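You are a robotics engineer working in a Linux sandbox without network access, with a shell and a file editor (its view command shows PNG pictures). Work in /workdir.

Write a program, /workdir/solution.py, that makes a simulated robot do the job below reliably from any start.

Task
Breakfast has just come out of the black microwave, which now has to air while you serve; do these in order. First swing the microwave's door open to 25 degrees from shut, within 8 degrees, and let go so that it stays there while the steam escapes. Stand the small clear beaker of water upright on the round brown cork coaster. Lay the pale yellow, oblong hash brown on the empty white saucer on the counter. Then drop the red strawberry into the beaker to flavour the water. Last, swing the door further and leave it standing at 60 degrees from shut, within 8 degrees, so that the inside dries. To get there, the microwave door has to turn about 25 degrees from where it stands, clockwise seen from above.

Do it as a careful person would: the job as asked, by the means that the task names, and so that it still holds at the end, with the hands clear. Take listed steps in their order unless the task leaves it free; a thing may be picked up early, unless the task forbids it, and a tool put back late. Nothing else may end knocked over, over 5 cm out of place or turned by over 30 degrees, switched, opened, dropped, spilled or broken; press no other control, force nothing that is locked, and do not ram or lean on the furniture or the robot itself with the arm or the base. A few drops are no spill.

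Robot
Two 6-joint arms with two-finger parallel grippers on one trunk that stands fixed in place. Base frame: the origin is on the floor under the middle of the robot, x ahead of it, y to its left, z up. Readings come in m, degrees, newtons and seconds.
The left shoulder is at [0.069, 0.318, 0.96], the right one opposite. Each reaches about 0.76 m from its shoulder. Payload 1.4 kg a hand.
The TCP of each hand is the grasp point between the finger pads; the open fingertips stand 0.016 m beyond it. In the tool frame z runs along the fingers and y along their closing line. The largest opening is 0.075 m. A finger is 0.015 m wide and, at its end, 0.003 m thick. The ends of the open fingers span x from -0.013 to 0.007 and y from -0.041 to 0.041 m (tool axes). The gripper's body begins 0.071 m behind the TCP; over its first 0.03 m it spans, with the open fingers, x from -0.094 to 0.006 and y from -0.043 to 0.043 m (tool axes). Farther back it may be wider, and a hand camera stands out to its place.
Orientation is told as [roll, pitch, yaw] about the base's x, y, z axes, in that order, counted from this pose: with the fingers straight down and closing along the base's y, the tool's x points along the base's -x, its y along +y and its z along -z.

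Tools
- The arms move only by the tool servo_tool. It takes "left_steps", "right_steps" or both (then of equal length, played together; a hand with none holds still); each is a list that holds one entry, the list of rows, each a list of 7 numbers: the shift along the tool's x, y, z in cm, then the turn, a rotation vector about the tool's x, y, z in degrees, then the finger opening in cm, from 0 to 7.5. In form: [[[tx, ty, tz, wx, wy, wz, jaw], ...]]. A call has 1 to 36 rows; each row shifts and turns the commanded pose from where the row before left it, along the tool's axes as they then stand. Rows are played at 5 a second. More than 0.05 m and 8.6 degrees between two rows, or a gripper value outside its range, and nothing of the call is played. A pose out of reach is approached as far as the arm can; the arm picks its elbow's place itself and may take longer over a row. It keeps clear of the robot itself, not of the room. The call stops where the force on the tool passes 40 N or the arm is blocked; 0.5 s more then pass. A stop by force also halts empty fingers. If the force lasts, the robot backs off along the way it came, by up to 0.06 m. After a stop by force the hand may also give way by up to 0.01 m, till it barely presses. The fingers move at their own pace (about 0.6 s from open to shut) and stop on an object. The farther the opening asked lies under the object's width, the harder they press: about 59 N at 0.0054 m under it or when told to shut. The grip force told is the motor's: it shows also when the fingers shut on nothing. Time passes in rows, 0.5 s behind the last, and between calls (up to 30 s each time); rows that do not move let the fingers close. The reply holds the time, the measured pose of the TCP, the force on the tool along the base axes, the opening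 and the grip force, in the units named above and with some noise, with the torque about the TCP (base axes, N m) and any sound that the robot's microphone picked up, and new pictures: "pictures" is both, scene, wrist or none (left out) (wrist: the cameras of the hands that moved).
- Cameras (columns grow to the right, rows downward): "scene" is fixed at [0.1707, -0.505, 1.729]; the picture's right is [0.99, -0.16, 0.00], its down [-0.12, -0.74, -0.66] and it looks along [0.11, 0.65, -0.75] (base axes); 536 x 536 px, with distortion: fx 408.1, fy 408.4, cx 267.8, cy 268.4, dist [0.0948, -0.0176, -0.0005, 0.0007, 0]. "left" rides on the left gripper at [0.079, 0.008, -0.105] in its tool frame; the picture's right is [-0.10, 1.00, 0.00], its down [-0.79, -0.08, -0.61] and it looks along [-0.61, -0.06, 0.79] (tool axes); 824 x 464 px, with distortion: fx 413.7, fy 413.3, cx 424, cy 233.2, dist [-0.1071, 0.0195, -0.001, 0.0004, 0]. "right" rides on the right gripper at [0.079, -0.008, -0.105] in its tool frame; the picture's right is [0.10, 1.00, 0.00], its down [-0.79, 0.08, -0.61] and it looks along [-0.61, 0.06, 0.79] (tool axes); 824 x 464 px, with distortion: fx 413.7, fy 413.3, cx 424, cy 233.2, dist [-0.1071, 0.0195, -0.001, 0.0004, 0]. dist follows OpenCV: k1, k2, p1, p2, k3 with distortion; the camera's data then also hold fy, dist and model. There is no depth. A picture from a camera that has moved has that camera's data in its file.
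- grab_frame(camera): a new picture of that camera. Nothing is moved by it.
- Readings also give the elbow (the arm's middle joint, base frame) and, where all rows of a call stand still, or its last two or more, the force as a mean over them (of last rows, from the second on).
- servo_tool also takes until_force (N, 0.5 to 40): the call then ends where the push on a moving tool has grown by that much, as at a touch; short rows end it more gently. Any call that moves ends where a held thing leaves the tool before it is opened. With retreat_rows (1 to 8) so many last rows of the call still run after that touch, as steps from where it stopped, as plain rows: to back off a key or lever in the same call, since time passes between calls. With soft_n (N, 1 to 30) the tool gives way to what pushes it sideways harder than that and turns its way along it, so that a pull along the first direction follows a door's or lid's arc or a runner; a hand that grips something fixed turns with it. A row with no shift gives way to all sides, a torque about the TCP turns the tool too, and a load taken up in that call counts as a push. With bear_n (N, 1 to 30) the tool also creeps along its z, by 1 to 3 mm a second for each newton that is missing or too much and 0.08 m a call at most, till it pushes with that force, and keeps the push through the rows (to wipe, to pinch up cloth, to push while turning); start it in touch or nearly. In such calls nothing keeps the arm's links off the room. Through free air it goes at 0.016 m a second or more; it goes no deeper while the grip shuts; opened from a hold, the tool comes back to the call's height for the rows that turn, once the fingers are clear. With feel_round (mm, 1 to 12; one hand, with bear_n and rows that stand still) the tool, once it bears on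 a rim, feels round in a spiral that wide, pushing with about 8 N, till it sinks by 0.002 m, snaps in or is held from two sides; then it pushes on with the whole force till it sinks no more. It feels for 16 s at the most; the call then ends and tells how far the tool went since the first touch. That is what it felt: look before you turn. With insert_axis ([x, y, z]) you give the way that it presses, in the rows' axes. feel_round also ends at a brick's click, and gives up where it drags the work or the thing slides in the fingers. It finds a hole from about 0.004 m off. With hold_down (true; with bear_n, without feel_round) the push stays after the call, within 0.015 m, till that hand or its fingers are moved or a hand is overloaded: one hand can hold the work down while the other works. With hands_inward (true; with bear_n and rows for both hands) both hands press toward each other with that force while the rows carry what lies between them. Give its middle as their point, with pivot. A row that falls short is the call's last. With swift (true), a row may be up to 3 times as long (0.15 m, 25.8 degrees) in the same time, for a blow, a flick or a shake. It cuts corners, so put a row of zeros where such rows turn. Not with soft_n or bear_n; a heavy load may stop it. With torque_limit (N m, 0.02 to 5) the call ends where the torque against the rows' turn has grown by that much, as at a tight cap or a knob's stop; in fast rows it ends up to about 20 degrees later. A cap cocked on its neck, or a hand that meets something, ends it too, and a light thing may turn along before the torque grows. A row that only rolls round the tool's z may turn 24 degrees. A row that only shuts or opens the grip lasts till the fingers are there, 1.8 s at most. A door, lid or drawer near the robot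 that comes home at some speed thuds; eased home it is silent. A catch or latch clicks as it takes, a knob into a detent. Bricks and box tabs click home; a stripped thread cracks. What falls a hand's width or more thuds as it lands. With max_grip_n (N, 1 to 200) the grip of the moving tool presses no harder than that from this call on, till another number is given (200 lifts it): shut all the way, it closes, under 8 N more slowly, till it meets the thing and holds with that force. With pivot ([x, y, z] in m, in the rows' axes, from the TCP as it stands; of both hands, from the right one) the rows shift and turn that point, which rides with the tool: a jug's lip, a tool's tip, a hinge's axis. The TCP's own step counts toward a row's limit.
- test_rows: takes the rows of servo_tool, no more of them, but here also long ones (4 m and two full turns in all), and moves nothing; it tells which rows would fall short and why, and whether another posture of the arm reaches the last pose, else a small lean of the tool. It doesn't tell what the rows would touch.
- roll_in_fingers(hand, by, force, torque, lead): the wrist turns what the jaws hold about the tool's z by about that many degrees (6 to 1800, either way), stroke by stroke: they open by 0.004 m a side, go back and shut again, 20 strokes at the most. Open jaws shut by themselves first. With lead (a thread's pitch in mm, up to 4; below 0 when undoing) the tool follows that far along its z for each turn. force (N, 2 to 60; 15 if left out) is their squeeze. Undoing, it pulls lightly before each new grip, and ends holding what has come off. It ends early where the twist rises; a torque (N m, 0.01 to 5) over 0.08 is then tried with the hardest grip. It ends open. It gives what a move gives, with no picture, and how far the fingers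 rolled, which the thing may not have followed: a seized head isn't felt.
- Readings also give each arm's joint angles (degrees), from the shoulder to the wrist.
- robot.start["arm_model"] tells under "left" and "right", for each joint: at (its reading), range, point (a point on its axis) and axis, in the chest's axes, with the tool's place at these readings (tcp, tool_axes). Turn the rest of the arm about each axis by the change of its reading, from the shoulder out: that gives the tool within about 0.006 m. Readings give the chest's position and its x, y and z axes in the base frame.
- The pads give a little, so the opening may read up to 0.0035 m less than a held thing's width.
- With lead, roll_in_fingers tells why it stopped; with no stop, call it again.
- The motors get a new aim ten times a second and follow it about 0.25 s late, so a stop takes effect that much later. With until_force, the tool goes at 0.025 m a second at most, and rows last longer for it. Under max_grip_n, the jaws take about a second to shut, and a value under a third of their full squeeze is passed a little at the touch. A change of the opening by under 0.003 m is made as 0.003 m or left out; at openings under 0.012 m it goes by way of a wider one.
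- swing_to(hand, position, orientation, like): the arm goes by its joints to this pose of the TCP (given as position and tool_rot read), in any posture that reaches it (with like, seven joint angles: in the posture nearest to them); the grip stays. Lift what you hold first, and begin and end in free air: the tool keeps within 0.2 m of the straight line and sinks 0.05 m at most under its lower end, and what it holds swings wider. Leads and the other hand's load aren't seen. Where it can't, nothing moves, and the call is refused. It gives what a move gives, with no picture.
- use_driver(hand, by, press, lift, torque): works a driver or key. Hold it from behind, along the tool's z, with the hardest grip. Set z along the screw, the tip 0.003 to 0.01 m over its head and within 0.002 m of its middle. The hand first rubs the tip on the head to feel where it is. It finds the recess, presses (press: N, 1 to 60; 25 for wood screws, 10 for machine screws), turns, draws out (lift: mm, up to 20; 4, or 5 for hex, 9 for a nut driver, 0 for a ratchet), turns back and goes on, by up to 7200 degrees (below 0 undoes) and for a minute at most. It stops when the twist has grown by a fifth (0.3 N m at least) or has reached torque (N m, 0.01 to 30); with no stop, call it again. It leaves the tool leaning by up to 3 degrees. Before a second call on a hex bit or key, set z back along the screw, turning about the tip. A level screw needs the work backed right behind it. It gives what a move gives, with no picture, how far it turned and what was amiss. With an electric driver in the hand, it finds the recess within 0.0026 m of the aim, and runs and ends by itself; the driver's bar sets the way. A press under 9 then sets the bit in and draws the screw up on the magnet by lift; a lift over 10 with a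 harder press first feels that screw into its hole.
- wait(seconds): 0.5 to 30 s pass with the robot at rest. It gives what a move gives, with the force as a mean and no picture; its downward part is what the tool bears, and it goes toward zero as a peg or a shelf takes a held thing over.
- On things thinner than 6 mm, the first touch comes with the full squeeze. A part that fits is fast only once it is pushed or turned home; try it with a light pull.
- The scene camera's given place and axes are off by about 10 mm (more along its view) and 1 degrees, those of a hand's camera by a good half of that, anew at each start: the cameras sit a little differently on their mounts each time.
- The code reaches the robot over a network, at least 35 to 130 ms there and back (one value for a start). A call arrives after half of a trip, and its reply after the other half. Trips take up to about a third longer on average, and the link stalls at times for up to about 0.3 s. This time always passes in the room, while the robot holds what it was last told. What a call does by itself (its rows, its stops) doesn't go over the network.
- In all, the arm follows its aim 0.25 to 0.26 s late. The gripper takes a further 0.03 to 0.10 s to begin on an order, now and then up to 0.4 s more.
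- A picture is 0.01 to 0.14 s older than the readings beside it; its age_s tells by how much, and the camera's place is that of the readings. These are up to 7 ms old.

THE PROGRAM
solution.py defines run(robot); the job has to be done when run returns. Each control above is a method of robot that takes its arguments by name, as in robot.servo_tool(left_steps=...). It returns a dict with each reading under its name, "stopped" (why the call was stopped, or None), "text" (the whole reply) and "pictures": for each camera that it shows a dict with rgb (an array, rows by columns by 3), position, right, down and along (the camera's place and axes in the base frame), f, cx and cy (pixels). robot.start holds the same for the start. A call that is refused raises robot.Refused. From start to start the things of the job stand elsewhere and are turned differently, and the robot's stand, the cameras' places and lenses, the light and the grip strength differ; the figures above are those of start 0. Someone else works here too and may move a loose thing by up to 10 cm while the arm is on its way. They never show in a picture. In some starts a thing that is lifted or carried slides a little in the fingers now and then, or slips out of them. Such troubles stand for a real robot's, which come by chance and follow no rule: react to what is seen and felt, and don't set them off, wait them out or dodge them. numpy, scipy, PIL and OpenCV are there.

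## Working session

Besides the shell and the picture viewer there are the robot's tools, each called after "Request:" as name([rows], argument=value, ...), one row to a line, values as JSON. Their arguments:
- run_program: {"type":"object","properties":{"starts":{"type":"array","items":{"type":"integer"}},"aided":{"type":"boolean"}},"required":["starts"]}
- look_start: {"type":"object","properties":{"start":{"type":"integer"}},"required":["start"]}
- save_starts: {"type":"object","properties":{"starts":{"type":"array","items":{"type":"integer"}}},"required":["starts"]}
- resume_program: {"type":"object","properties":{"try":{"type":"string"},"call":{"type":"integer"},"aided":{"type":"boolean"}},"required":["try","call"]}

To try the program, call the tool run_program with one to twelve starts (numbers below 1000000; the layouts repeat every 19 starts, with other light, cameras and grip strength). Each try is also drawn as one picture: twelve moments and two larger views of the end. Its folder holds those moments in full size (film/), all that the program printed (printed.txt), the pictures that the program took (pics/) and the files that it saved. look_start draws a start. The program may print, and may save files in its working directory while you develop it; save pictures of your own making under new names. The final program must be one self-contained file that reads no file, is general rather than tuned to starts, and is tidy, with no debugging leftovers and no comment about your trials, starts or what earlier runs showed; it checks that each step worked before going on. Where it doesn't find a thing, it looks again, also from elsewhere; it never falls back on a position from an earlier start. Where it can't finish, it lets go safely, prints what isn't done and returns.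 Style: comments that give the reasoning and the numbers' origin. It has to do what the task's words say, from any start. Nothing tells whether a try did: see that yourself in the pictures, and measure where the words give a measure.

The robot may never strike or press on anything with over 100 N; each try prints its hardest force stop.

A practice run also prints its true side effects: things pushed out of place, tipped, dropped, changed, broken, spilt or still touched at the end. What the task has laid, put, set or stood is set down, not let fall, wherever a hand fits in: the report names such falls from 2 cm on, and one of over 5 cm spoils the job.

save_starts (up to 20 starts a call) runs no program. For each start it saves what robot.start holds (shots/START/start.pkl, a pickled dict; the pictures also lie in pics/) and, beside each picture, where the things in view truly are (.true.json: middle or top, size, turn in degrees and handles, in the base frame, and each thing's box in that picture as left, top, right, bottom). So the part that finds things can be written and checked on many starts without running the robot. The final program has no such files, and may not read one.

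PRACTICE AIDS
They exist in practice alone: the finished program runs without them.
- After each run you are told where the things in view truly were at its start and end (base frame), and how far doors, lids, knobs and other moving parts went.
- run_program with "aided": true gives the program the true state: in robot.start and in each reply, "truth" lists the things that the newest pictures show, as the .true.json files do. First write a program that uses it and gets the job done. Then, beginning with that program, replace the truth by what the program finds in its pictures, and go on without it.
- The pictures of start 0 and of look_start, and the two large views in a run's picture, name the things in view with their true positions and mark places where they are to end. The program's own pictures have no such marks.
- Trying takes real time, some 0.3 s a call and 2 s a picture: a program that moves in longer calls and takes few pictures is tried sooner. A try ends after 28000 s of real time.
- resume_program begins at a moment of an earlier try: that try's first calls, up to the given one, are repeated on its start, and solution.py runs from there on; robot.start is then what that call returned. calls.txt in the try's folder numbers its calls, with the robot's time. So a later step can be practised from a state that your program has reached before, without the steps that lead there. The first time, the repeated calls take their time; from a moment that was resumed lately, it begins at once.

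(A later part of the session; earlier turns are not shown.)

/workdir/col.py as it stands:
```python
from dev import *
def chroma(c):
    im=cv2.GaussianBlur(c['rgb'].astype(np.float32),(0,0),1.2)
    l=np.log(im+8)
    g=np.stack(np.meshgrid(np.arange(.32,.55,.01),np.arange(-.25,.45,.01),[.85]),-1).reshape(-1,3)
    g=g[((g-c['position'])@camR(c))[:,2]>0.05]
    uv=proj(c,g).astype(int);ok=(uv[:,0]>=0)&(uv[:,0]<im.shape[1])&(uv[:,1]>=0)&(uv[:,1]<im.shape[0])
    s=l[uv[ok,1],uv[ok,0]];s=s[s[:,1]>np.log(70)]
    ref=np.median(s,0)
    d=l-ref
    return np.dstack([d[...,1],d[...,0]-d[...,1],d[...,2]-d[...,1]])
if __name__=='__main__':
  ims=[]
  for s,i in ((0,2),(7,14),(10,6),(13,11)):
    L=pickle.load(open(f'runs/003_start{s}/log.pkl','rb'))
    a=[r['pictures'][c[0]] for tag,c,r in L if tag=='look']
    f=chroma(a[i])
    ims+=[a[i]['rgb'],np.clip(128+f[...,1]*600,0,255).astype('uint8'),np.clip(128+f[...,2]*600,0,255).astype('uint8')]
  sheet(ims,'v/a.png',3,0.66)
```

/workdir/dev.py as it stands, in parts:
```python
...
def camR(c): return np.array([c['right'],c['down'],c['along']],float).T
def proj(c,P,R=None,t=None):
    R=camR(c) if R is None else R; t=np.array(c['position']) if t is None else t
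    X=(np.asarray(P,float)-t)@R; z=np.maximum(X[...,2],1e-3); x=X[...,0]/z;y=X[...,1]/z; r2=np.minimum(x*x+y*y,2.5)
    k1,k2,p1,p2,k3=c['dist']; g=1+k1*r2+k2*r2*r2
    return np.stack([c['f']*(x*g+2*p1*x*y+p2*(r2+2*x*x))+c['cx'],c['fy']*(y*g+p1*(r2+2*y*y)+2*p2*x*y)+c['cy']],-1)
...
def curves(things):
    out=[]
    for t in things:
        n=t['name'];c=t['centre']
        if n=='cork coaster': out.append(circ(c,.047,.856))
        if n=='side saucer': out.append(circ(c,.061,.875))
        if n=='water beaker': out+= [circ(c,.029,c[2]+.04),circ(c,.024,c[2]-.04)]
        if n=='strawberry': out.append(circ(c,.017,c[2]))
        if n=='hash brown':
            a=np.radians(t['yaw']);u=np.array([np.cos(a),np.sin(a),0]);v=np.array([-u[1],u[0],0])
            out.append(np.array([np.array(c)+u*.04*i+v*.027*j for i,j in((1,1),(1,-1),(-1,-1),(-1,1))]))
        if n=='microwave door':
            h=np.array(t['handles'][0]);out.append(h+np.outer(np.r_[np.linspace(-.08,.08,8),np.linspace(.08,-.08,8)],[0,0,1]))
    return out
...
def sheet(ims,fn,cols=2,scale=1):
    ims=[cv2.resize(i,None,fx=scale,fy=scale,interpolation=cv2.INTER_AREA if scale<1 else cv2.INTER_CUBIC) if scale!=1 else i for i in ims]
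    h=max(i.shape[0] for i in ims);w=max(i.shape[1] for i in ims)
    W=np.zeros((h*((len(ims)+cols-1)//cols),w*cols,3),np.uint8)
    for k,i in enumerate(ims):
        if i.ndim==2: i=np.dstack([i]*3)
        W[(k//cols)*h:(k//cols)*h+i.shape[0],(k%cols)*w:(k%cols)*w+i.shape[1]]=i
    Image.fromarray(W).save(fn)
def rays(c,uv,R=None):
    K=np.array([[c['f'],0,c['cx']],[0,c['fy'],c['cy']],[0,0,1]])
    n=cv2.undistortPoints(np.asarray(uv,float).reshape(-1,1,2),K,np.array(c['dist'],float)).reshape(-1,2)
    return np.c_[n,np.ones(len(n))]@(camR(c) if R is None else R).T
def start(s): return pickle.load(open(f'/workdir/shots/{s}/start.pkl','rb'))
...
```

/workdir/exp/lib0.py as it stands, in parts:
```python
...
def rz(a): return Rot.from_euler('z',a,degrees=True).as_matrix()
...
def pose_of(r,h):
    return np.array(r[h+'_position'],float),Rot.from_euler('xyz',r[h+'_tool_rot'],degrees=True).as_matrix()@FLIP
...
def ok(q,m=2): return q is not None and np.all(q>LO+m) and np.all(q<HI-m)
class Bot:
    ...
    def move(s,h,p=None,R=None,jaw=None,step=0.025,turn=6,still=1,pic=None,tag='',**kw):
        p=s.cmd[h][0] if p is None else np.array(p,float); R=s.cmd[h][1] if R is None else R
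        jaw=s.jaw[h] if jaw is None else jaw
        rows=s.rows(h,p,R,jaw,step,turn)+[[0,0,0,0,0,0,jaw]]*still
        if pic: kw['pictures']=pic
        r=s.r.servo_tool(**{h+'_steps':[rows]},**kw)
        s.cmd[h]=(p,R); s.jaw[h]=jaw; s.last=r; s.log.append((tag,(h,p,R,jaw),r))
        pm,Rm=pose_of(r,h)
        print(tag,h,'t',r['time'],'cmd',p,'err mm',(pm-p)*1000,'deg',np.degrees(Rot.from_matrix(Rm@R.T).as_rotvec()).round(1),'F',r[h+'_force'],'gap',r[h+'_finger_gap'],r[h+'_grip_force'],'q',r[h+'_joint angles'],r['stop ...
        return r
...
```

View /workdir/v/a.png

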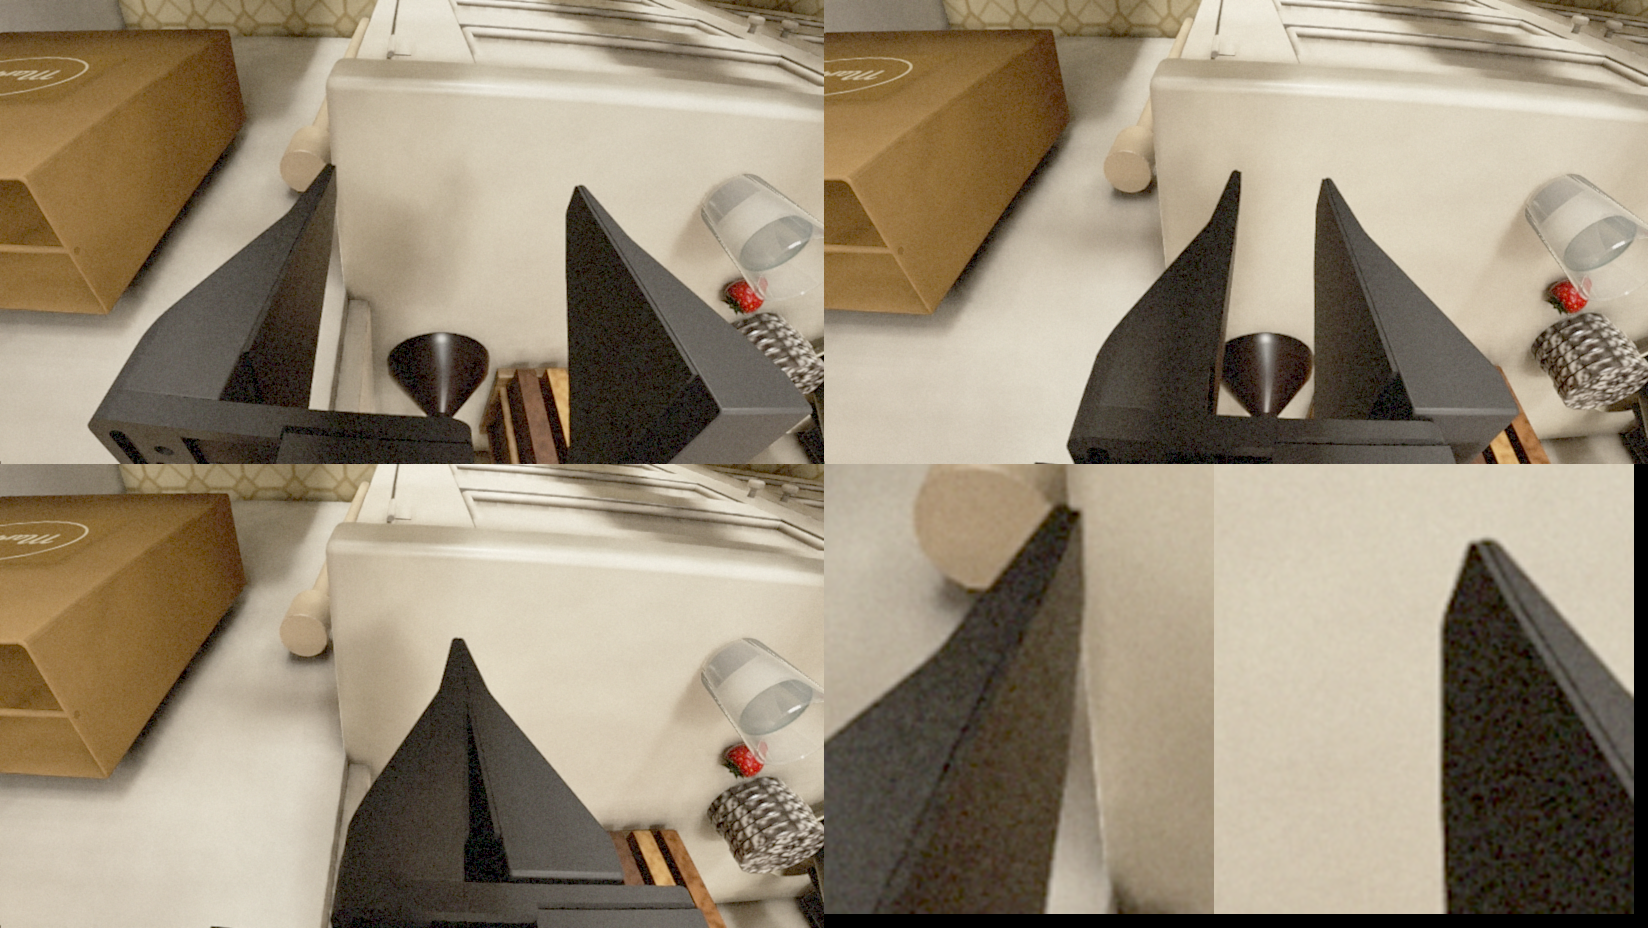

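```bash
cd /workdir; cat > fing.py <<'E'
from dev import *
exec(open('exp/lib0.py').read())
def tips(c):
    g=cv2.GaussianBlur(c['rgb'].astype(np.float32).max(2),(0,0),0.8)
    out=[]
    for u0,s in ((320,-1),(540,1)):
        k=np.zeros((41,61),np.float32)
        yy,xx=np.mgrid[-10:31,-30:31]
        inside=(yy>=1)&(xx*s>-2-0.25*yy)&(xx*s<2+0.6*yy)
        outside=((yy<=-2)&(abs(xx)<12))|((xx*s<-7-0.4*yy)&(xx*s>-14-0.4*yy)&(yy>=0))|((xx*s>8+0.9*yy)&(xx*s<16+0.9*yy)&(yy>=0))
        k=outside/outside.sum()-inside/inside.sum()
        sc=cv2.filter2D(np.log(np.clip(g,50,110)),-1,k.astype(np.float32),anchor=(30,10))
        w=sc[130:260,u0-60:u0+60]; j,i=np.unravel_index(w.argmax(),w.shape); u=i+u0-60;v=j+130
        # refine
        p=g[v-12:v+14,u-14:u+15]; lo=np.percentile(p,8); hi=np.median(g[v-12:v-6,u-8:u+9])
        U=cv2.resize(p,None,fx=8,fy=8,interpolation=cv2.INTER_CUBIC)<(lo+hi)/2
        ys,xs=np.nonzero(U); top=ys.min(); sel=ys<top+20
        out.append([u-14+(xs[sel].mean()+.5)/8-.5,v-12+(top+.5)/8-.5,w.max()])
    return np.array(out)
if __name__=='__main__':
  for h in('left','right'):
    X=[]
    for s in range(19):
        d=start(s);c=d['pictures'][h];t=tips(c);p,R=pose_of(d,h)
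        r=rays(c,t[:,:2])@R; o=R.T@(c['position']-p)
        # depths such that difference is along y with length 0.078
        sol=np.linalg.lstsq(np.c_[-r[0],r[1]],[0,0.078,0],rcond=None)[0]
        P=o+r*sol[:,None]; X.append(P.mean(0))
        if s<5: print(h,s,t.ravel().round(1),P.mean(0)*1000,(P[1]-P[0])*1000)
    X=np.array(X)*1000;print(np.median(X,0),X.mean(0),X.std(0))
  L=pickle.load(open('runs/002_start2/log.pkl','rb'))
  a=[r for tag,c,r in L if tag=='jaw'];c=a[3]['pictures']['right'];p,R=pose_of(a[3],'right');o=R.T@(c['position']-p)
  for n,u1,u2,sg in [('tip',(580,186),(503,179),1),('knee',(640,245),(541,234),1),('c1',(795,381),(679,371),1),('c2',(810,410),(693,412),1),('inner',(567,210),(494,200),1),('innerbase',(722,411),(590,413),1),('tip',(331,165),(413,171),-1),('knee',(288,214),(386,221),-1),('c2',(89,425),(243,445),-1),('rack',(470,424),(610,422),-1)]:
    r=rays(c,[u1,u2])@R; sol=np.linalg.lstsq(np.c_[r[0],-r[1]],[0,0.025*sg,0],rcond=None)[0]
    print(n,(o+r[0]*sol[0])*1000)
E
python3 fing.py
```

```text
left 0 [314.4 198.1   0.7 556.7 179.1   0.6] [10.8429  5.0735  7.8084] [-0.3798 77.9975 -0.2331]
left 1 [299.8 187.9   0.8 525.9 167.3   0.7] [ 9.9528 -2.4037 18.1765] [ 0.2329 77.9991  0.1327]
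left 2 [294.7 222.3   0.8 523.4 203.8   0.6] [ 1.6208 -5.1254  9.2718] [ 0.0432 78.      0.0298]
left 3 [320.9 198.4   0.8 529.7 181.6   0.7] [-2.7259 -0.3467 29.9327] [-0.2228 77.9991 -0.1372]
left 4 [330.9 211.2   0.8 547.2 189.9   0.7] [-2.6845  3.5928 19.1586] [ 1.0341 77.9804  0.6788]
[ 7.5896  0.7262 14.7651] [ 6.7418  0.6493 15.3242] [5.7569 3.6237 5.4376]
right 0 [311.7 198.2   0.7 545.2 217.6   0.8] [2.6367 1.545  8.4676] [-0.2134 77.9991 -0.1443]
right 1 [305.4 165.7   0.7 538.2 183.4   0.8] [10.9895 -1.4012 16.6781] [ 0.6119 77.9937  0.3461]
right 2 [329.4 163.1   0.8 579.9 184.7   0.8] [17.5798  9.0537  6.7805] [ 0.2333 77.9991  0.1293]
right 3 [306.4 187.6   0.6 538.8 205.3   0.8] [ 5.3623 -0.2447 12.4187] [ 0.3679 77.9976  0.2345]
right 4 [334.  185.1   0.8 552.3 204.1   0.8] [ 2.4158  7.0734 19.711 ] [-0.1702 77.9995 -0.1062]
[ 7.9214 -1.0137 15.0765] [ 7.7879  0.1945 15.5049] [5.0515 3.7384 6.338 ]
tip [17.4666 48.3107  7.0562]
knee [ 23.2805  50.3494 -29.233 ]
c1 [ 21.4131  68.3357 -65.3947]
c2 [ 18.8825  70.2409 -69.9499]
inner [ 7.3652 47.4762  8.1515]
innerbase [ 18.9759  51.0358 -69.9472]
tip [ 16.8592 -29.5641   7.4446]
knee [ 16.3747 -35.8677 -18.6553]
c2 [ 14.4644 -53.7396 -75.7813]
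rack [ 13.8078   6.8665 -70.0708]
```

```bash
cd /workdir
cat > pose.py <<'E'
from dev import *
from col import chroma
from fing import tips
from scipy.optimize import least_squares
exec(open('exp/lib0.py').read())
def ring(r,z,n=48):
    a=np.linspace(0,2*np.pi,n,endpoint=False);return np.c_[r*np.cos(a),r*np.sin(a),np.full(n,z)]
def slab(L,W,r,z):
    P=ring(r,z,32);P[:,0]+=np.sign(np.cos(np.linspace(0,2*np.pi,32,endpoint=False)+.01))*(L/2-r);P[:,1]+=np.sign(np.sin(np.linspace(0,2*np.pi,32,endpoint=False)+.01))*(W/2-r);return P
def model(n,p=None):
    if n=='cork coaster': p=p if p is not None else [.047,.047,.006];return np.r_[ring(p[0],0),ring(p[1],p[2])]
    if n=='side saucer': p=p if p is not None else [.062,.0245,.03];return np.r_[ring(p[0],p[1]),ring(p[2],0)]
    if n=='water beaker': p=p if p is not None else [.024,.03,.08];return np.r_[ring(p[0],0),ring(p[1],p[2])]
    if n=='hash brown':
        p=p if p is not None else [.08,.054,.014,.003];e=p[3]
        return np.r_[slab(p[0],p[1],p[2],e),slab(p[0],p[1],p[2],.016-e),slab(p[0]-2*e,p[1]-2*e,p[2]-e,0),slab(p[0]-2*e,p[1]-2*e,p[2]-e,.016)]
    if n=='strawberry':
        p=p if p is not None else [.018,.0155,.0145,0]
        return np.concatenate([ring(np.cos(e),np.sin(e),16) for e in np.linspace(-1.4,1.4,9)])*p[:3]+[p[3],0,p[2]]
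def place(t,p=None): return model(t['name'],p)@rz(t['yaw']).T+[t['centre'][0],t['centre'][1],.85]
def score(f,n):
    l,a,b=f[...,0],f[...,1],f[...,2]
    if n=='cork coaster': return np.clip(a/.4,0,1)*(a<.9)
    if n=='hash brown': return np.clip(-b/.3,0,1)*np.clip((.25-a)/.1,0,1)
    if n=='strawberry': return np.clip(np.maximum(a/.9,-a/.3),0,1)
    return np.clip((b-.5*a)/.09,-.3,1.3)*np.clip((l+1)/.3,0,1)
def outline(c,P,R,t,n=48):
    uv=proj(c,P,R,t);h=cv2.convexHull(uv.astype(np.float32),returnPoints=False).ravel();h=np.r_[h,h[0]]
    d=np.r_[0,np.cumsum(np.linalg.norm(np.diff(uv[h],axis=0),axis=1))];s=(np.arange(n)+.5)/n*d[-1]
    k=np.searchsorted(d,s)-1;w=((s-d[k])/(d[k+1]-d[k]))[:,None]
    X=P[h[k]]*(1-w)+P[h[k+1]]*w;e=uv[h[k+1]]-uv[h[k]];nn=np.c_[e[:,1],-e[:,0]];nn/=np.linalg.norm(nn,axis=1)[:,None]
    u=proj(c,X,R,t)
    if np.sum(nn*(u-u.mean(0)))<0: nn=-nn
    return X,u,nn,(h[k],h[k+1],w)
def edges(S,free,u,nn,rng):
    k=np.arange(-rng-4,rng+4.1,.5);pts=(u[:,None]+k[None,:,None]*nn[:,None]).astype(np.float32)
    v=cv2.remap(S.astype(np.float32),pts[...,0],pts[...,1],cv2.INTER_LINEAR);fr=cv2.remap(free.astype(np.float32),pts[...,0],pts[...,1],cv2.INTER_LINEAR)
    ker=np.r_[np.arange(1,5),np.arange(4,0,-1)][:].astype(float);ker=np.r_[ker,0,-ker]/ker.sum()
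    W=np.lib.stride_tricks.sliding_window_view
    g=W(v,17,axis=1)@ker;ok=W(fr,17,axis=1).min(-1)>.99
    g=np.where(ok,g,0);j=np.clip(g.argmax(1),1,g.shape[1]-2);i=np.arange(len(u))
    a,b,cc=g[i,j-1],g[i,j],g[i,j+1];off=np.clip(.5*(a-cc)/np.minimum(a-2*b+cc,-1e-6),-1,1)
    return u+(k[8:-8][j]+off*.5)[:,None]*nn,(b>.35)&ok[i,j-1]&ok[i,j+1]&ok[i,rng*2]
NAMES=['cork coaster','side saucer','water beaker','hash brown','strawberry']
def mount(rs,h):
    T=np.median([tips(r['pictures'][h])[:,:2] for r in rs],0);r=rs[0];c=r['pictures'][h];p,R=pose_of(r,h)
    Rm=Rot.from_matrix(np.array([pose_of(r,h)[1].T@camR(r['pictures'][h]) for r in rs])).mean().as_matrix();tm=np.array([.079,.008 if h=='left' else -.008,-.104])
    def res(x): return np.r_[(proj(c,[[.007,-.039,.016],[.007,.039,.016]],Rot.from_rotvec(x[:3]).as_matrix()@Rm,tm+x[3:])-T).ravel()/.5,x[:3]/.01,x[3:]/.005]
    x=least_squares(res,np.zeros(6)).x;return Rot.from_rotvec(x[:3]).as_matrix()@Rm,tm+x[3:]
def fit(r,h,Rm,tm,T,shapes={}):
    c=r['pictures'][h];f=chroma(c);p,R=pose_of(r,h)
    free=cv2.erode((c['rgb'].max(2)>60).astype('uint8'),np.ones((3,3)))
    free=1-cv2.dilate(cv2.morphologyEx(1-free,cv2.MORPH_OPEN,np.ones((9,9))),np.ones((3,3)))
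    S={n:score(f,n) for n in NAMES}
    def cam(x): Rt=Rot.from_rotvec(x[:3]).as_matrix()@R;return Rt@Rm,p+x[3:]+Rt@tm
    x=np.zeros(6);Ps={n:place(T[n],shapes.get(n)) for n in NAMES};Ps={n:P for n,P in Ps.items() if ((P-c['position'])@camR(c))[:,2].min()>.03}
    tot=np.zeros((121,121))
    for n,P in Ps.items():
        m=np.zeros(free.shape,'uint8');cv2.fillConvexPoly(m,cv2.convexHull(proj(c,P,*cam(x)).astype(np.int32)),1)
        rg=cv2.dilate(m,np.ones((17,17)))-m
        if m.sum()<200: continue
        k=m/m.sum()-rg/rg.sum();tot+=cv2.matchTemplate(cv2.copyMakeBorder((S[n]*free).astype(np.float32),60,60,60,60,cv2.BORDER_CONSTANT,value=0),k.astype(np.float32),cv2.TM_CCORR)
    j,i=np.unravel_index(tot.argmax(),tot.shape);C=np.array([P.mean(0) for P in Ps.values()]);u0=proj(c,C,*cam(x));vis=(abs(u0-[412,232])<[412,232]).all(1)
    if vis.sum()<2: return None
    x=least_squares(lambda x:np.r_[(proj(c,C,*cam(x))-u0-[i-60,j-60])[vis].ravel()/6,x[:3]/.05,x[3:]/.006],x).x
    for rng in (14,10,6,4,4):
        obs=[]
        for n,P in Ps.items():
            X,u,nn,idx=outline(c,P,*cam(x));e,ok=edges(S[n],free,u,nn,rng);obs.append((n,X[ok],e[ok],nn[ok],[a[ok] for a in idx]))
        X,e,nn=[np.concatenate([o[k] for o in obs]) for k in(1,2,3)]
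        if len(X)<30: return None
        sol=least_squares(lambda x:np.r_[np.sum((proj(c,X,*cam(x))-e)*nn,1),x[:3]/.1,x[3:]/.02],x,loss='soft_l1',f_scale=.7);x=sol.x
    return dict(x=x,cam=cam(x),obs=obs,res=sol.fun[:-6],sd=np.sqrt(np.diag(np.linalg.inv(sol.jac.T@sol.jac))),q=np.delete(r[h+'_joint angles'],2),p=p,R=R,c=c,T=T,h=h,Rm=Rm,tm=tm)
if __name__=='__main__':
  import sys,os
  shapes=pickle.load(open('shapes.pkl','rb')) if os.path.exists('shapes.pkl') else {}
  out={}
  for run in ['002_start2','003_start0','003_start7','003_start10','003_start13']:
    L=pickle.load(open(f'runs/{run}/log.pkl','rb'));T={t['name']:t for t in L[0][2]['truth']}
    for h in('left','right'):
        rs=[r for tag,c,r in L if tag=='look' and c[0]==h];Rm,tm=mount(rs[1:],h)
        out[run,h]=[f for f in (fit(r,h,Rm,tm,T,shapes) for r in rs) if f]
  pickle.dump(out,open('poses.pkl','wb'))
  for k in list(out)[:4]:
    print(k)
    for f in out[k]: print(f['q'].round(0),'rot',np.degrees(f['x'][:3]).round(1),'pos',(f['x'][3:]*1000).round(1),'n',len(f['res']),'mad %.2f'%np.median(abs(f['res'])),'sd',np.degrees(f['sd'][:3]).max().round(2))
E
python3 pose.py
```

```text
('002_start2', 'left')
[ -9. -20. 104.  82.  88.  -9.] rot [-3.   2.   4.3] pos [ 1.8 -2.2  2.1] n 187 mad 1.24 sd 0.26
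[25. -6. 87. 86. 96. 24.] rot [-1.7  1.9  4.3] pos [2.  2.  0.5] n 206 mad 1.12 sd 0.26
[40.  7. 80. 79. 93. 10.] rot [-0.7  3.   4.6] pos [ 2.4  4.7 -0.3] n 183 mad 1.42 sd 0.29
[ 41.   4.  84.  77. 103.  40.] rot [-1.5  1.7  4.1] pos [ 3.   5.1 -1.3] n 199 mad 1.38 sd 0.24
[33. 13. 84. 73. 90.  3.] rot [-1.3  3.8  4.2] pos [1.3 5.4 4.6] n 160 mad 1.38 sd 0.33
[ 31.  -4. 108.  42.  91.   1.] rot [-1.2  4.2  3.9] pos [ 3.1 -1.3 -2.7] n 123 mad 0.77 sd 0.26
[28. 26. 72. 82. 90. 27.] rot [-0.9  2.1  3.9] pos [0.5 3.7 4.5] n 116 mad 0.72 sd 0.29
[  0. -10.  90.  86.  85. -19.] rot [-2.5  2.3  3.6] pos [-0.6  0.5  0.7] n 177 mad 1.38 sd 0.32
[-23. -30. 113.  67.  89.  -3.] rot [-4.8  0.4  2.6] pos [ 5.1 -2.3 -3.1] n 100 mad 0.77 sd 0.28
('002_start2', 'right')
[34. -1. 82. 85. 93. 14.] rot [ 2.   1.8 -3. ] pos [-2.3  4.9 12.6] n 147 mad 1.00 sd 0.31
[47. 10. 77. 75. 95. 16.] rot [ 1.8  0.3 -2.4] pos [-7.6  6.8  6.2] n 201 mad 1.11 sd 0.21
[ 53.  23.  60.  85. 106.  51.] rot [ 2.2  0.5 -2.6] pos [-5.4  9.1  3.3] n 193 mad 1.15 sd 0.2
[52. 23. 62. 65. 94.  7.] rot [ 1.8  1.3 -1.2] pos [-2.2  8.9  2.1] n 110 mad 0.82 sd 0.28
[ 42.   4.  84.  77. 103.  40.] rot [ 1.9 -0.8 -2. ] pos [-10.6   8.8   5.6] n 199 mad 1.25 sd 0.2
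('003_start0', 'left')
[-10. -21. 105.  81.  87. -10.] rot [-1.   2.6 -2.4] pos [-1.7  2.   0.5] n 169 mad 1.07 sd 0.27
[25. -7. 92. 83. 93. 14.] rot [ 0.5  3.2 -2.8] pos [-1.8 12.7  1.2] n 137 mad 0.67 sd 0.27
[50. 10. 74. 82. 94. 19.] rot [ 4.   2.6 -2.1] pos [ 0.8 10.4 -0.7] n 148 mad 1.25 sd 0.37
[ 51.  11.  74.  84. 103.  49.] rot [ 3.6  3.  -2.2] pos [-0.6 13.3 -2.3] n 162 mad 1.32 sd 0.36
[37. 12. 84. 73. 92.  7.] rot [ 2.   3.5 -2.6] pos [ 0.8 11.3  3.5] n 149 mad 0.91 sd 0.37
[25. 24. 75. 81. 90. 24.] rot [ 0.9  4.3 -2.1] pos [2.2 6.7 4.6] n 134 mad 0.70 sd 0.29
[ 24.   9.  96.  61.  93. -61.] rot [-0.1  3.9 -3. ] pos [ 4.   7.7 -3. ] n 97 mad 0.63 sd 0.31
[19.  9. 95. 66. 89. 64.] rot [-0.1  5.4 -2.6] pos [-0.   7.2  3.1] n 130 mad 0.60 sd 0.29
[25. -7. 92. 83. 93. 15.] rot [ 0.5  3.3 -2.7] pos [-1.8 13.1  1.4] n 137 mad 0.66 sd 0.26
[-18. -31. 112.  68.  89.  -3.] rot [-1.3  3.6 -2.3] pos [ 2.2 -1.9 -3.5] n 142 mad 0.55 sd 0.18
('003_start0', 'right')
[34. -2. 88. 83. 93. 14.] rot [ 0.3 -2.3  0.2] pos [-7.9 -0.8  2.1] n 176 mad 0.97 sd 0.29
[56. 15. 68. 78. 98. 24.] rot [ 0.6 -2.1 -0.1] pos [-7.9  3.1  0.5] n 179 mad 0.84 sd 0.26
[ 57.  19.  62.  87. 106.  55.] rot [-0.  -2.  -0.1] pos [-8.3  5.9  0.3] n 182 mad 0.95 sd 0.28
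[40. 16. 81. 73. 91.  5.] rot [ 0.4 -2.8  0. ] pos [-10.7   0.4   2. ] n 117 mad 0.66 sd 0.21
[51. 17. 81. 57. 90.  1.] rot [ 1.1 -2.4 -0. ] pos [-5.7 -0.3  0.4] n 161 mad 0.88 sd 0.19
[ 32. -15. 115.  50.  91.   2.] rot [ 0.1 -3.3 -0.7] pos [-14.6   1.3   0.8] n 178 mad 0.87 sd 0.19
[34. 18. 81. 66. 89. 44.] rot [ 0.4 -2.1 -0.2] pos [-4.7  0.1 -0.7] n 132 mad 1.02 sd 0.28
[35. -1. 87. 83. 93. 15.] rot [ 0.4 -2.3  0.1] pos [-8.5 -0.5  2.1] n 182 mad 0.96 sd 0.27
```

```bash
cd /workdir; cat > shape.py <<'E'
from pose import *
import os
out=pickle.load(open('poses.pkl','rb'));F=[f for v in out.values() for f in v]
P0={'cork coaster':[.047,.047,.006],'side saucer':[.062,.0245,.03],'water beaker':[.024,.03,.08],'hash brown':[.08,.054,.014,.003],'strawberry':[.018,.0155,.0145,0]}
prior={k:np.array(v) for k,v in P0.items()}
if os.path.exists('shapes.pkl'): P0=pickle.load(open('shapes.pkl','rb'))
def res1(f,x,sh):
    Rt=Rot.from_rotvec(x[:3]).as_matrix()@f['R'];cam=(Rt@f['Rm'],f['p']+x[3:]+Rt@f['tm']);r=[]
    for n,X,e,nn,(i,j,w) in f['obs']:
        P=place(f['T'][n],sh[n]);r.append(np.sum((proj(f['c'],P[i]*(1-w)+P[j]*w,*cam)-e)*nn,1))
    return np.concatenate(r)
def unpack(v):
    o={};k=0
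    for n in P0: o[n]=v[k:k+len(P0[n])];k+=len(P0[n])
    return o
v=np.concatenate([P0[n] for n in P0]);v0=np.concatenate([prior[n] for n in P0])
for it in range(4):
    H=np.eye(len(v))/.002**2;g=(v-v0)/.002**2;st=[]
    for f in F:
        x=f['x'];r=res1(f,x,unpack(v));w=1/(1+(r/1.)**2)
        Jx=np.array([(res1(f,x+d,unpack(v))-r)/1e-6 for d in np.eye(6)*1e-6]).T;Jv=np.array([(res1(f,x,unpack(v+d))-r)/1e-6 for d in np.eye(len(v))*1e-6]).T
        A=np.linalg.inv(Jx.T*w@Jx+np.diag([100]*3+[2500]*3));B=Jx.T*w@Jv
        H+=Jv.T*w@Jv-B.T@A@B;g+=Jv.T*w@r-B.T@A@(Jx.T*w@r);st.append((A,B,Jx.T*w@r))
    dv=-np.linalg.solve(H,g);v=v+dv
    for f,(A,B,gx) in zip(F,st): f['x']=f['x']-A@(gx+B@dv)
print(unpack(v));pickle.dump(unpack(v),open('shapes.pkl','wb'))
R={}
for f in F:
    r=res1(f,f['x'],unpack(v));k=0
    for o in f['obs']: R.setdefault(o[0],[]).extend(r[k:k+len(o[1])]);k+=len(o[1])
for n in R: print(n,len(R[n]),np.median(R[n]).round(2),np.median(np.abs(R[n])).round(2))
ims=[]
for f in [F[4],F[20],F[45],F[62]]:
    im=f['c']['rgb'].copy();im=cv2.resize(im,None,fx=2,fy=2,interpolation=cv2.INTER_CUBIC)
    Rt=Rot.from_rotvec(f['x'][:3]).as_matrix()@f['R'];cam=(Rt@f['Rm'],f['p']+f['x'][3:]+Rt@f['tm'])
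    for n,X,e,nn,_ in f['obs']:
        u=outline(f['c'],place(f['T'][n],unpack(v)[n]),*cam)[1]
        cv2.polylines(im,[((u*2+.5)*16).astype(np.int32)],True,(0,255,0),1,cv2.LINE_AA,4)
        for p in e: cv2.circle(im,tuple(((p*2+.5)*16).astype(int)),24,(0,0,255),-1,cv2.LINE_AA,4)
    ims.append(im[:700])
sheet(ims[:2],'v/a.png',1)
E
python3 shape.py >/dev/null; python3 pose.py >/dev/null; python3 shape.py;python3 pose.py >/dev/null
```

```text
{'cork coaster': array([0.0453, 0.0466, 0.0052]), 'side saucer': array([0.0626, 0.0241, 0.0302]), 'water beaker': array([0.0214, 0.0302, 0.08  ]), 'hash brown': array([0.0808, 0.0559, 0.0186, 0.0027]), 'strawberry': array([0.0185, 0.0172, 0.0139, 0.005 ])}
cork coaster 3401 0.04 0.3
side saucer 1703 -0.11 0.55
water beaker 2015 0.29 1.17
hash brown 3088 0.04 0.5
strawberry 2575 -0.2 1.07
```

View /workdir/v/a.png

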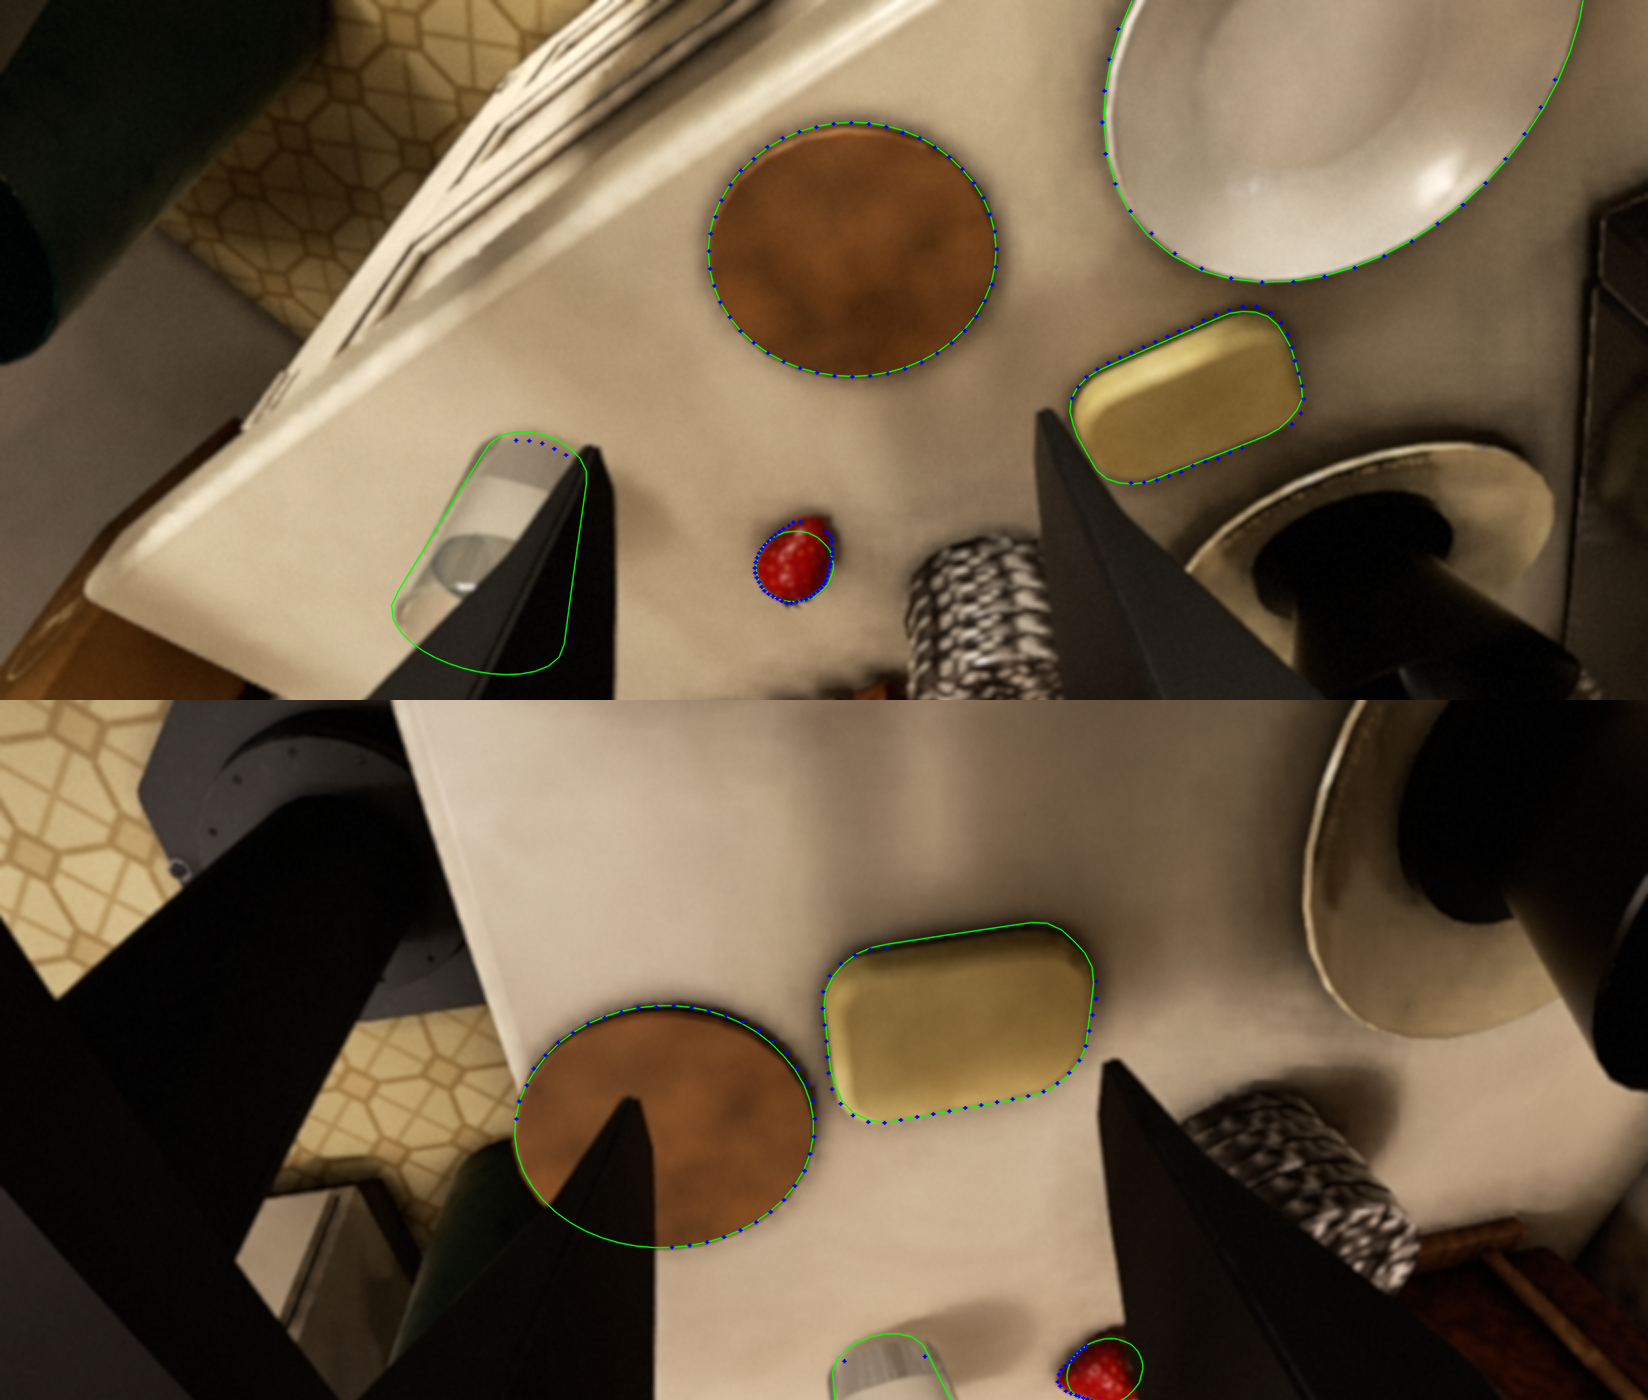

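```bash
cd /workdir; cat > err.py <<'E'
from pose import *
def fk(h,q):
    s=1 if h=='left' else -1
    P=np.array([[.06,.3*s,.92],[.08,.3*s,.96],[.08,.3*s,1.224],[.02,.3*s,1.469],[.02,.3*s,1.543],[.02,.3*s,1.543]])
    A=np.array([[0,0,-s],[0,1,0],[0,1,0],[0,1,0],[-s,0,0],[0,s,0]],float)
    p=np.array([.064,.3*s-.1663*s,1.543]);R=np.array([[1,0,0],[0,0,-s],[0,s,0]],float)
    for j in range(5,-1,-1):
        Q=Rot.from_rotvec(np.radians(q[j])*A[j]).as_matrix();p=Q@(p-P[j])+P[j];R=Q@R
        P[j+1:]=(P[j+1:]-P[j])@Q.T+P[j];A[j+1:]=A[j+1:]@Q.T
    return p,R,P,A
def basis(f,kind):
    p,R,P,A=fk(f['h'],f['q']);J=np.c_[A,np.cross(A,f['p']-P)].T
    B=[J*np.radians(3)]
    if 'm' in kind: B.append(np.r_[f['R']*.01,-np.cross(f['R'].T,f['R']@[.007,0,.016]).T*.01]);B.append(np.r_[np.zeros((3,3)),f['R']*.001])
    if 'g' in kind:
        ms=[(1.0,(P[1]+P[2])/2,2),(.9,(P[2]+P[3])/2,3),(.4,P[4],4),(.8,P[4]+R[:,2]*.07,6)]
        tau=np.array([sum(m*9.8*np.cross(c-P[j],[0,0,-1])@A[j] for m,c,k in ms if j<k) for j in range(6)]);f['tau']=tau
        B.append(J*tau*np.radians(.5))
    if 's' in kind: B.append(J*np.radians(f['q']-[30,10,85,70,90,0])*.02)
    if 'b' in kind: B.append(np.c_[np.r_[np.eye(3),np.cross(np.eye(3),f['p']-P[0]).T]*.01,np.r_[np.zeros((3,3)),np.eye(3)]*.003])
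    return np.concatenate(B,1)
def info(f):
    def r(x):
        Rt=Rot.from_rotvec(x[:3]).as_matrix()@f['R'];cam=(Rt@f['Rm'],f['p']+x[3:]+Rt@f['tm'])
        return np.concatenate([np.sum((proj(f['c'],X,*cam)-e)*nn,1) for n,X,e,nn,_ in f['obs']])
    r0=r(f['x']);J=np.array([(r(f['x']+d)-r0)/1e-6 for d in np.eye(6)*1e-6]).T
    return np.linalg.cholesky(J.T@J/len(J)).T
if __name__=='__main__':
  out=pickle.load(open('poses.pkl','rb'))
  for k,F in out.items():
    W=[info(f) for f in F];s=str(k)
    for kind in('m','mg','ms','mb','mgs','mgsb'):
        B=[basis(f,kind) for f in F];A=np.concatenate([w@b for w,b in zip(W,B)]);y=np.concatenate([w@f['x'] for w,f in zip(W,F)])
        c=np.linalg.solve(A.T@A/.3**2+np.eye(A.shape[1]),A.T@y/.3**2)
        s+=' %s %.2f'%(kind,np.sqrt(np.sum((A@c-y)**2)/len(F)))
        if kind=='mg': cc=c
    print(s);print('    off',(cc[:6]*3).round(1),'m',cc[6:12].round(1),'g',(cc[12:]*.5).round(2))
  print([f['tau'].round(1) for f in F[:3]])
E
python3 err.py
```

```text
('002_start2', 'left') m 1.40 mg 1.21 ms 0.99 mb 0.73 mgs 0.82 mgsb 0.50
    off [-0.7  1.9 -5.8  3.7 -0.1  3.9] m [ 2.3  0.2 -0.6 -1.   0.8 -0.2] g [0.   0.09 0.5  0.56 0.08 0.  ]
('002_start2', 'right') m 1.06 mg 0.91 ms 0.78 mb 0.93 mgs 0.73 mgsb 0.65
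    off [ 0.3 -1.7 -2.2 -0.7 -1.4 -2.2] m [ 1.   0.9  0.4  0.9 -0.4 -0.6] g [ 0.    0.15  0.57 -0.51  0.42  0.  ]
('003_start0', 'left') m 2.65 mg 2.14 ms 1.69 mb 0.89 mgs 1.61 mgsb 0.54
    off [-1.4  2.3 -5.7  4.8 -1.6 -3. ] m [-1.9  0.8 -0.2 -1.1  0.4  0.3] g [ 0.    0.13  0.31  1.58 -2.38 -0.  ]
('003_start0', 'right') m 0.98 mg 0.74 ms 0.66 mb 0.76 mgs 0.64 mgsb 0.59
    off [ 0.1 -2.2  3.  -2.1  0.   0.5] m [ 1.  -1.1 -0.7 -0.4  1.3 -1.9] g [ 0.    0.12 -0.19  0.42  1.26 -0.  ]
('003_start7', 'left') m 2.27 mg 2.12 ms 1.87 mb 1.98 mgs 1.84 mgsb 1.56
    off [ 0.2 -2.4 -1.4 -1.3  0.8 -1.8] m [-1.6  1.4  0.4 -1.9 -0.3 -3.5] g [ 0.    0.26  0.53  0.73 -0.74 -0.  ]
('003_start7', 'right') m 1.08 mg 1.05 ms 1.06 mb 1.04 mgs 1.02 mgsb 0.95
    off [-0.  -1.2  2.  -0.8  1.  -1. ] m [-0.4 -0.1 -0.3 -0.7  0.7 -1.1] g [ 0.    0.05 -0.17  0.55  0.34  0.  ]
('003_start10', 'left') m 3.91 mg 2.69 ms 1.76 mb 1.18 mgs 1.73 mgsb 0.96
    off [-1.9  3.  -7.1  5.4 -1.4 -1.2] m [-1.7  1.2 -0.4 -2.1 -0.7  0.8] g [ 0.    0.07  0.53  1.72 -5.05  0.  ]
('003_start10', 'right') m 1.07 mg 0.83 ms 0.99 mb 0.95 mgs 0.79 mgsb 0.70
    off [-0.8 -0.6  1.5  0.2 -1.2  1.8] m [-0.  -0.3 -0.3 -0.9  0.4 -0.6] g [ 0.    0.08 -0.33  1.34  0.65  0.  ]
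('003_start13', 'left') m 0.74 mg 0.59 ms 0.53 mb 0.67 mgs 0.49 mgsb 0.44
    off [ 1.5 -1.  -1.7 -0.3  2.4  1.2] m [-0.  -0.1 -0.3 -0.8  0.3 -0.8] g [0.   0.08 0.36 0.04 0.93 0.  ]
('003_start13', 'right') m 1.62 mg 1.13 ms 1.15 mb 1.01 mgs 1.03 mgsb 0.85
    off [-0.7  2.5 -3.4  3.8  1.9  0.7] m [ 0.5  0.  -0.7 -0.2  1.  -0.3] g [ 0.   -0.03  0.03  1.28 -1.08 -0.  ]
[array([ 0. ,  3.9,  4.2,  0.3, -0. , -0. ]), array([ 0. ,  6. ,  4.3,  0.4, -0.1,  0. ]), array([ 0. ,  6.3,  4.1,  0.3, -0.1,  0. ])]
```

```bash
cd /workdir; cat > err2.py <<'E'
from err import *
from scipy.optimize import minimize
out=pickle.load(open('poses.pkl','rb'))
I3=np.eye(3);Z3=np.zeros((3,3));d1=np.radians(1)
def comps(F):
    C={}
    def add(n,B,K=None):
        B=np.array(B);N=len(B);K=np.ones((N,N)) if K is None else K
        C[n]=C.get(n,0)+np.einsum('iak,jbk,ij->iajb',B,B,K).reshape(6*N,6*N)
    J=[];
    for f in F:
        basis(f,'g');p,R,P,A=fk(f['h'],f['q']);J.append(np.c_[A,np.cross(A,f['p']-P)].T*d1)
    J=np.array(J);q=np.array([f['q'] for f in F]);p=np.array([f['p'] for f in F]);tau=np.array([f['tau'] for f in F]);N=len(F)
    rot=[np.r_[I3,Z3]*d1]*N;pos=[np.r_[Z3,I3]*.001]*N
    for j in range(6):
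        add('off%d'%j,J[:,:,j:j+1]);add('jgp',J[:,:,j:j+1],np.exp(-.5*((q[:,j,None]-q[:,j])/40)**2));add('jwhite',J[:,:,j:j+1],np.eye(N))
        add('sagbig' if j<3 else 'sagsmall',J[:,:,j:j+1]*tau[:,j,None,None])
    add('toolrot',[np.r_[f['R'],Z3]*d1 for f in F]);add('toolpos',[np.r_[Z3,f['R']]*.001 for f in F])
    add('worldrot',rot);add('worldpos',pos)
    add('baserot',[np.r_[I3,np.cross(I3,f['p']-fk(f['h'],f['q'])[2][0]).T]*d1 for f in F])
    D=np.linalg.norm(p[:,None]-p,axis=2);Dq=np.linalg.norm(q[:,None]-q,axis=2)
    for L in(.1,.3): add('frot%g'%L,rot,np.exp(-.5*(D/L)**2));add('fpos%g'%L,pos,np.exp(-.5*(D/L)**2))
    for L in(30,90): add('qrot%g'%L,rot,np.exp(-.5*(Dq/L)**2));add('qpos%g'%L,pos,np.exp(-.5*(Dq/L)**2))
    add('wrot',rot,np.eye(N));add('wpos',pos,np.eye(N))
    from scipy.linalg import block_diag
    W=block_diag(*[info(f) for f in F]);y=W@np.concatenate([f['x'] for f in F])
    C={n:W@c@W.T for n,c in C.items()};C['px']=np.eye(6*N)
    return C,y
D=[comps(F) for F in out.values()];names=list(D[0][0])
def nll(t):
    v=np.exp(2*t);tot=0;g=np.zeros(len(t))
    for C,y in D:
        K=sum(a*C[n] for a,n in zip(v,names))+1e-4*np.eye(len(y));Ki=np.linalg.inv(K);al=Ki@y
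        tot+=.5*y@al+.5*np.linalg.slogdet(K)[1];M=Ki-np.outer(al,al);g+=[a*np.sum(M*C[n]) for a,n in zip(v,names)]
    return tot,g
r=minimize(nll,np.zeros(len(names))-.7,jac=True,method='L-BFGS-B',bounds=[(-6,3)]*len(names))
print(r.fun,{n:round(float(np.exp(t)),2) for n,t in zip(names,r.x)})
E
python3 err2.py
```

```text
97.79001827238008 {'off0': 0.21, 'jgp': 0.0, 'jwhite': 0.0, 'sagbig': 0.05, 'off1': 0.0, 'off2': 0.0, 'off3': 1.98, 'sagsmall': 0.85, 'off4': 1.22, 'off5': 1.93, 'toolrot': 0.33, 'toolpos': 0.97, 'worldrot': 0.0, 'worldpos': 5.15, 'baserot': 0.39, 'frot0.1': 0.28, 'fpos0.1': 1.01, 'frot0.3': 0.0, 'fpos0.3': 0.0, 'qrot30': 0.09, 'qpos30': 0.0, 'qrot90': 0.19, 'qpos90': 0.0, 'wrot': 0.0, 'wpos': 0.0, 'px': 0.33}
```

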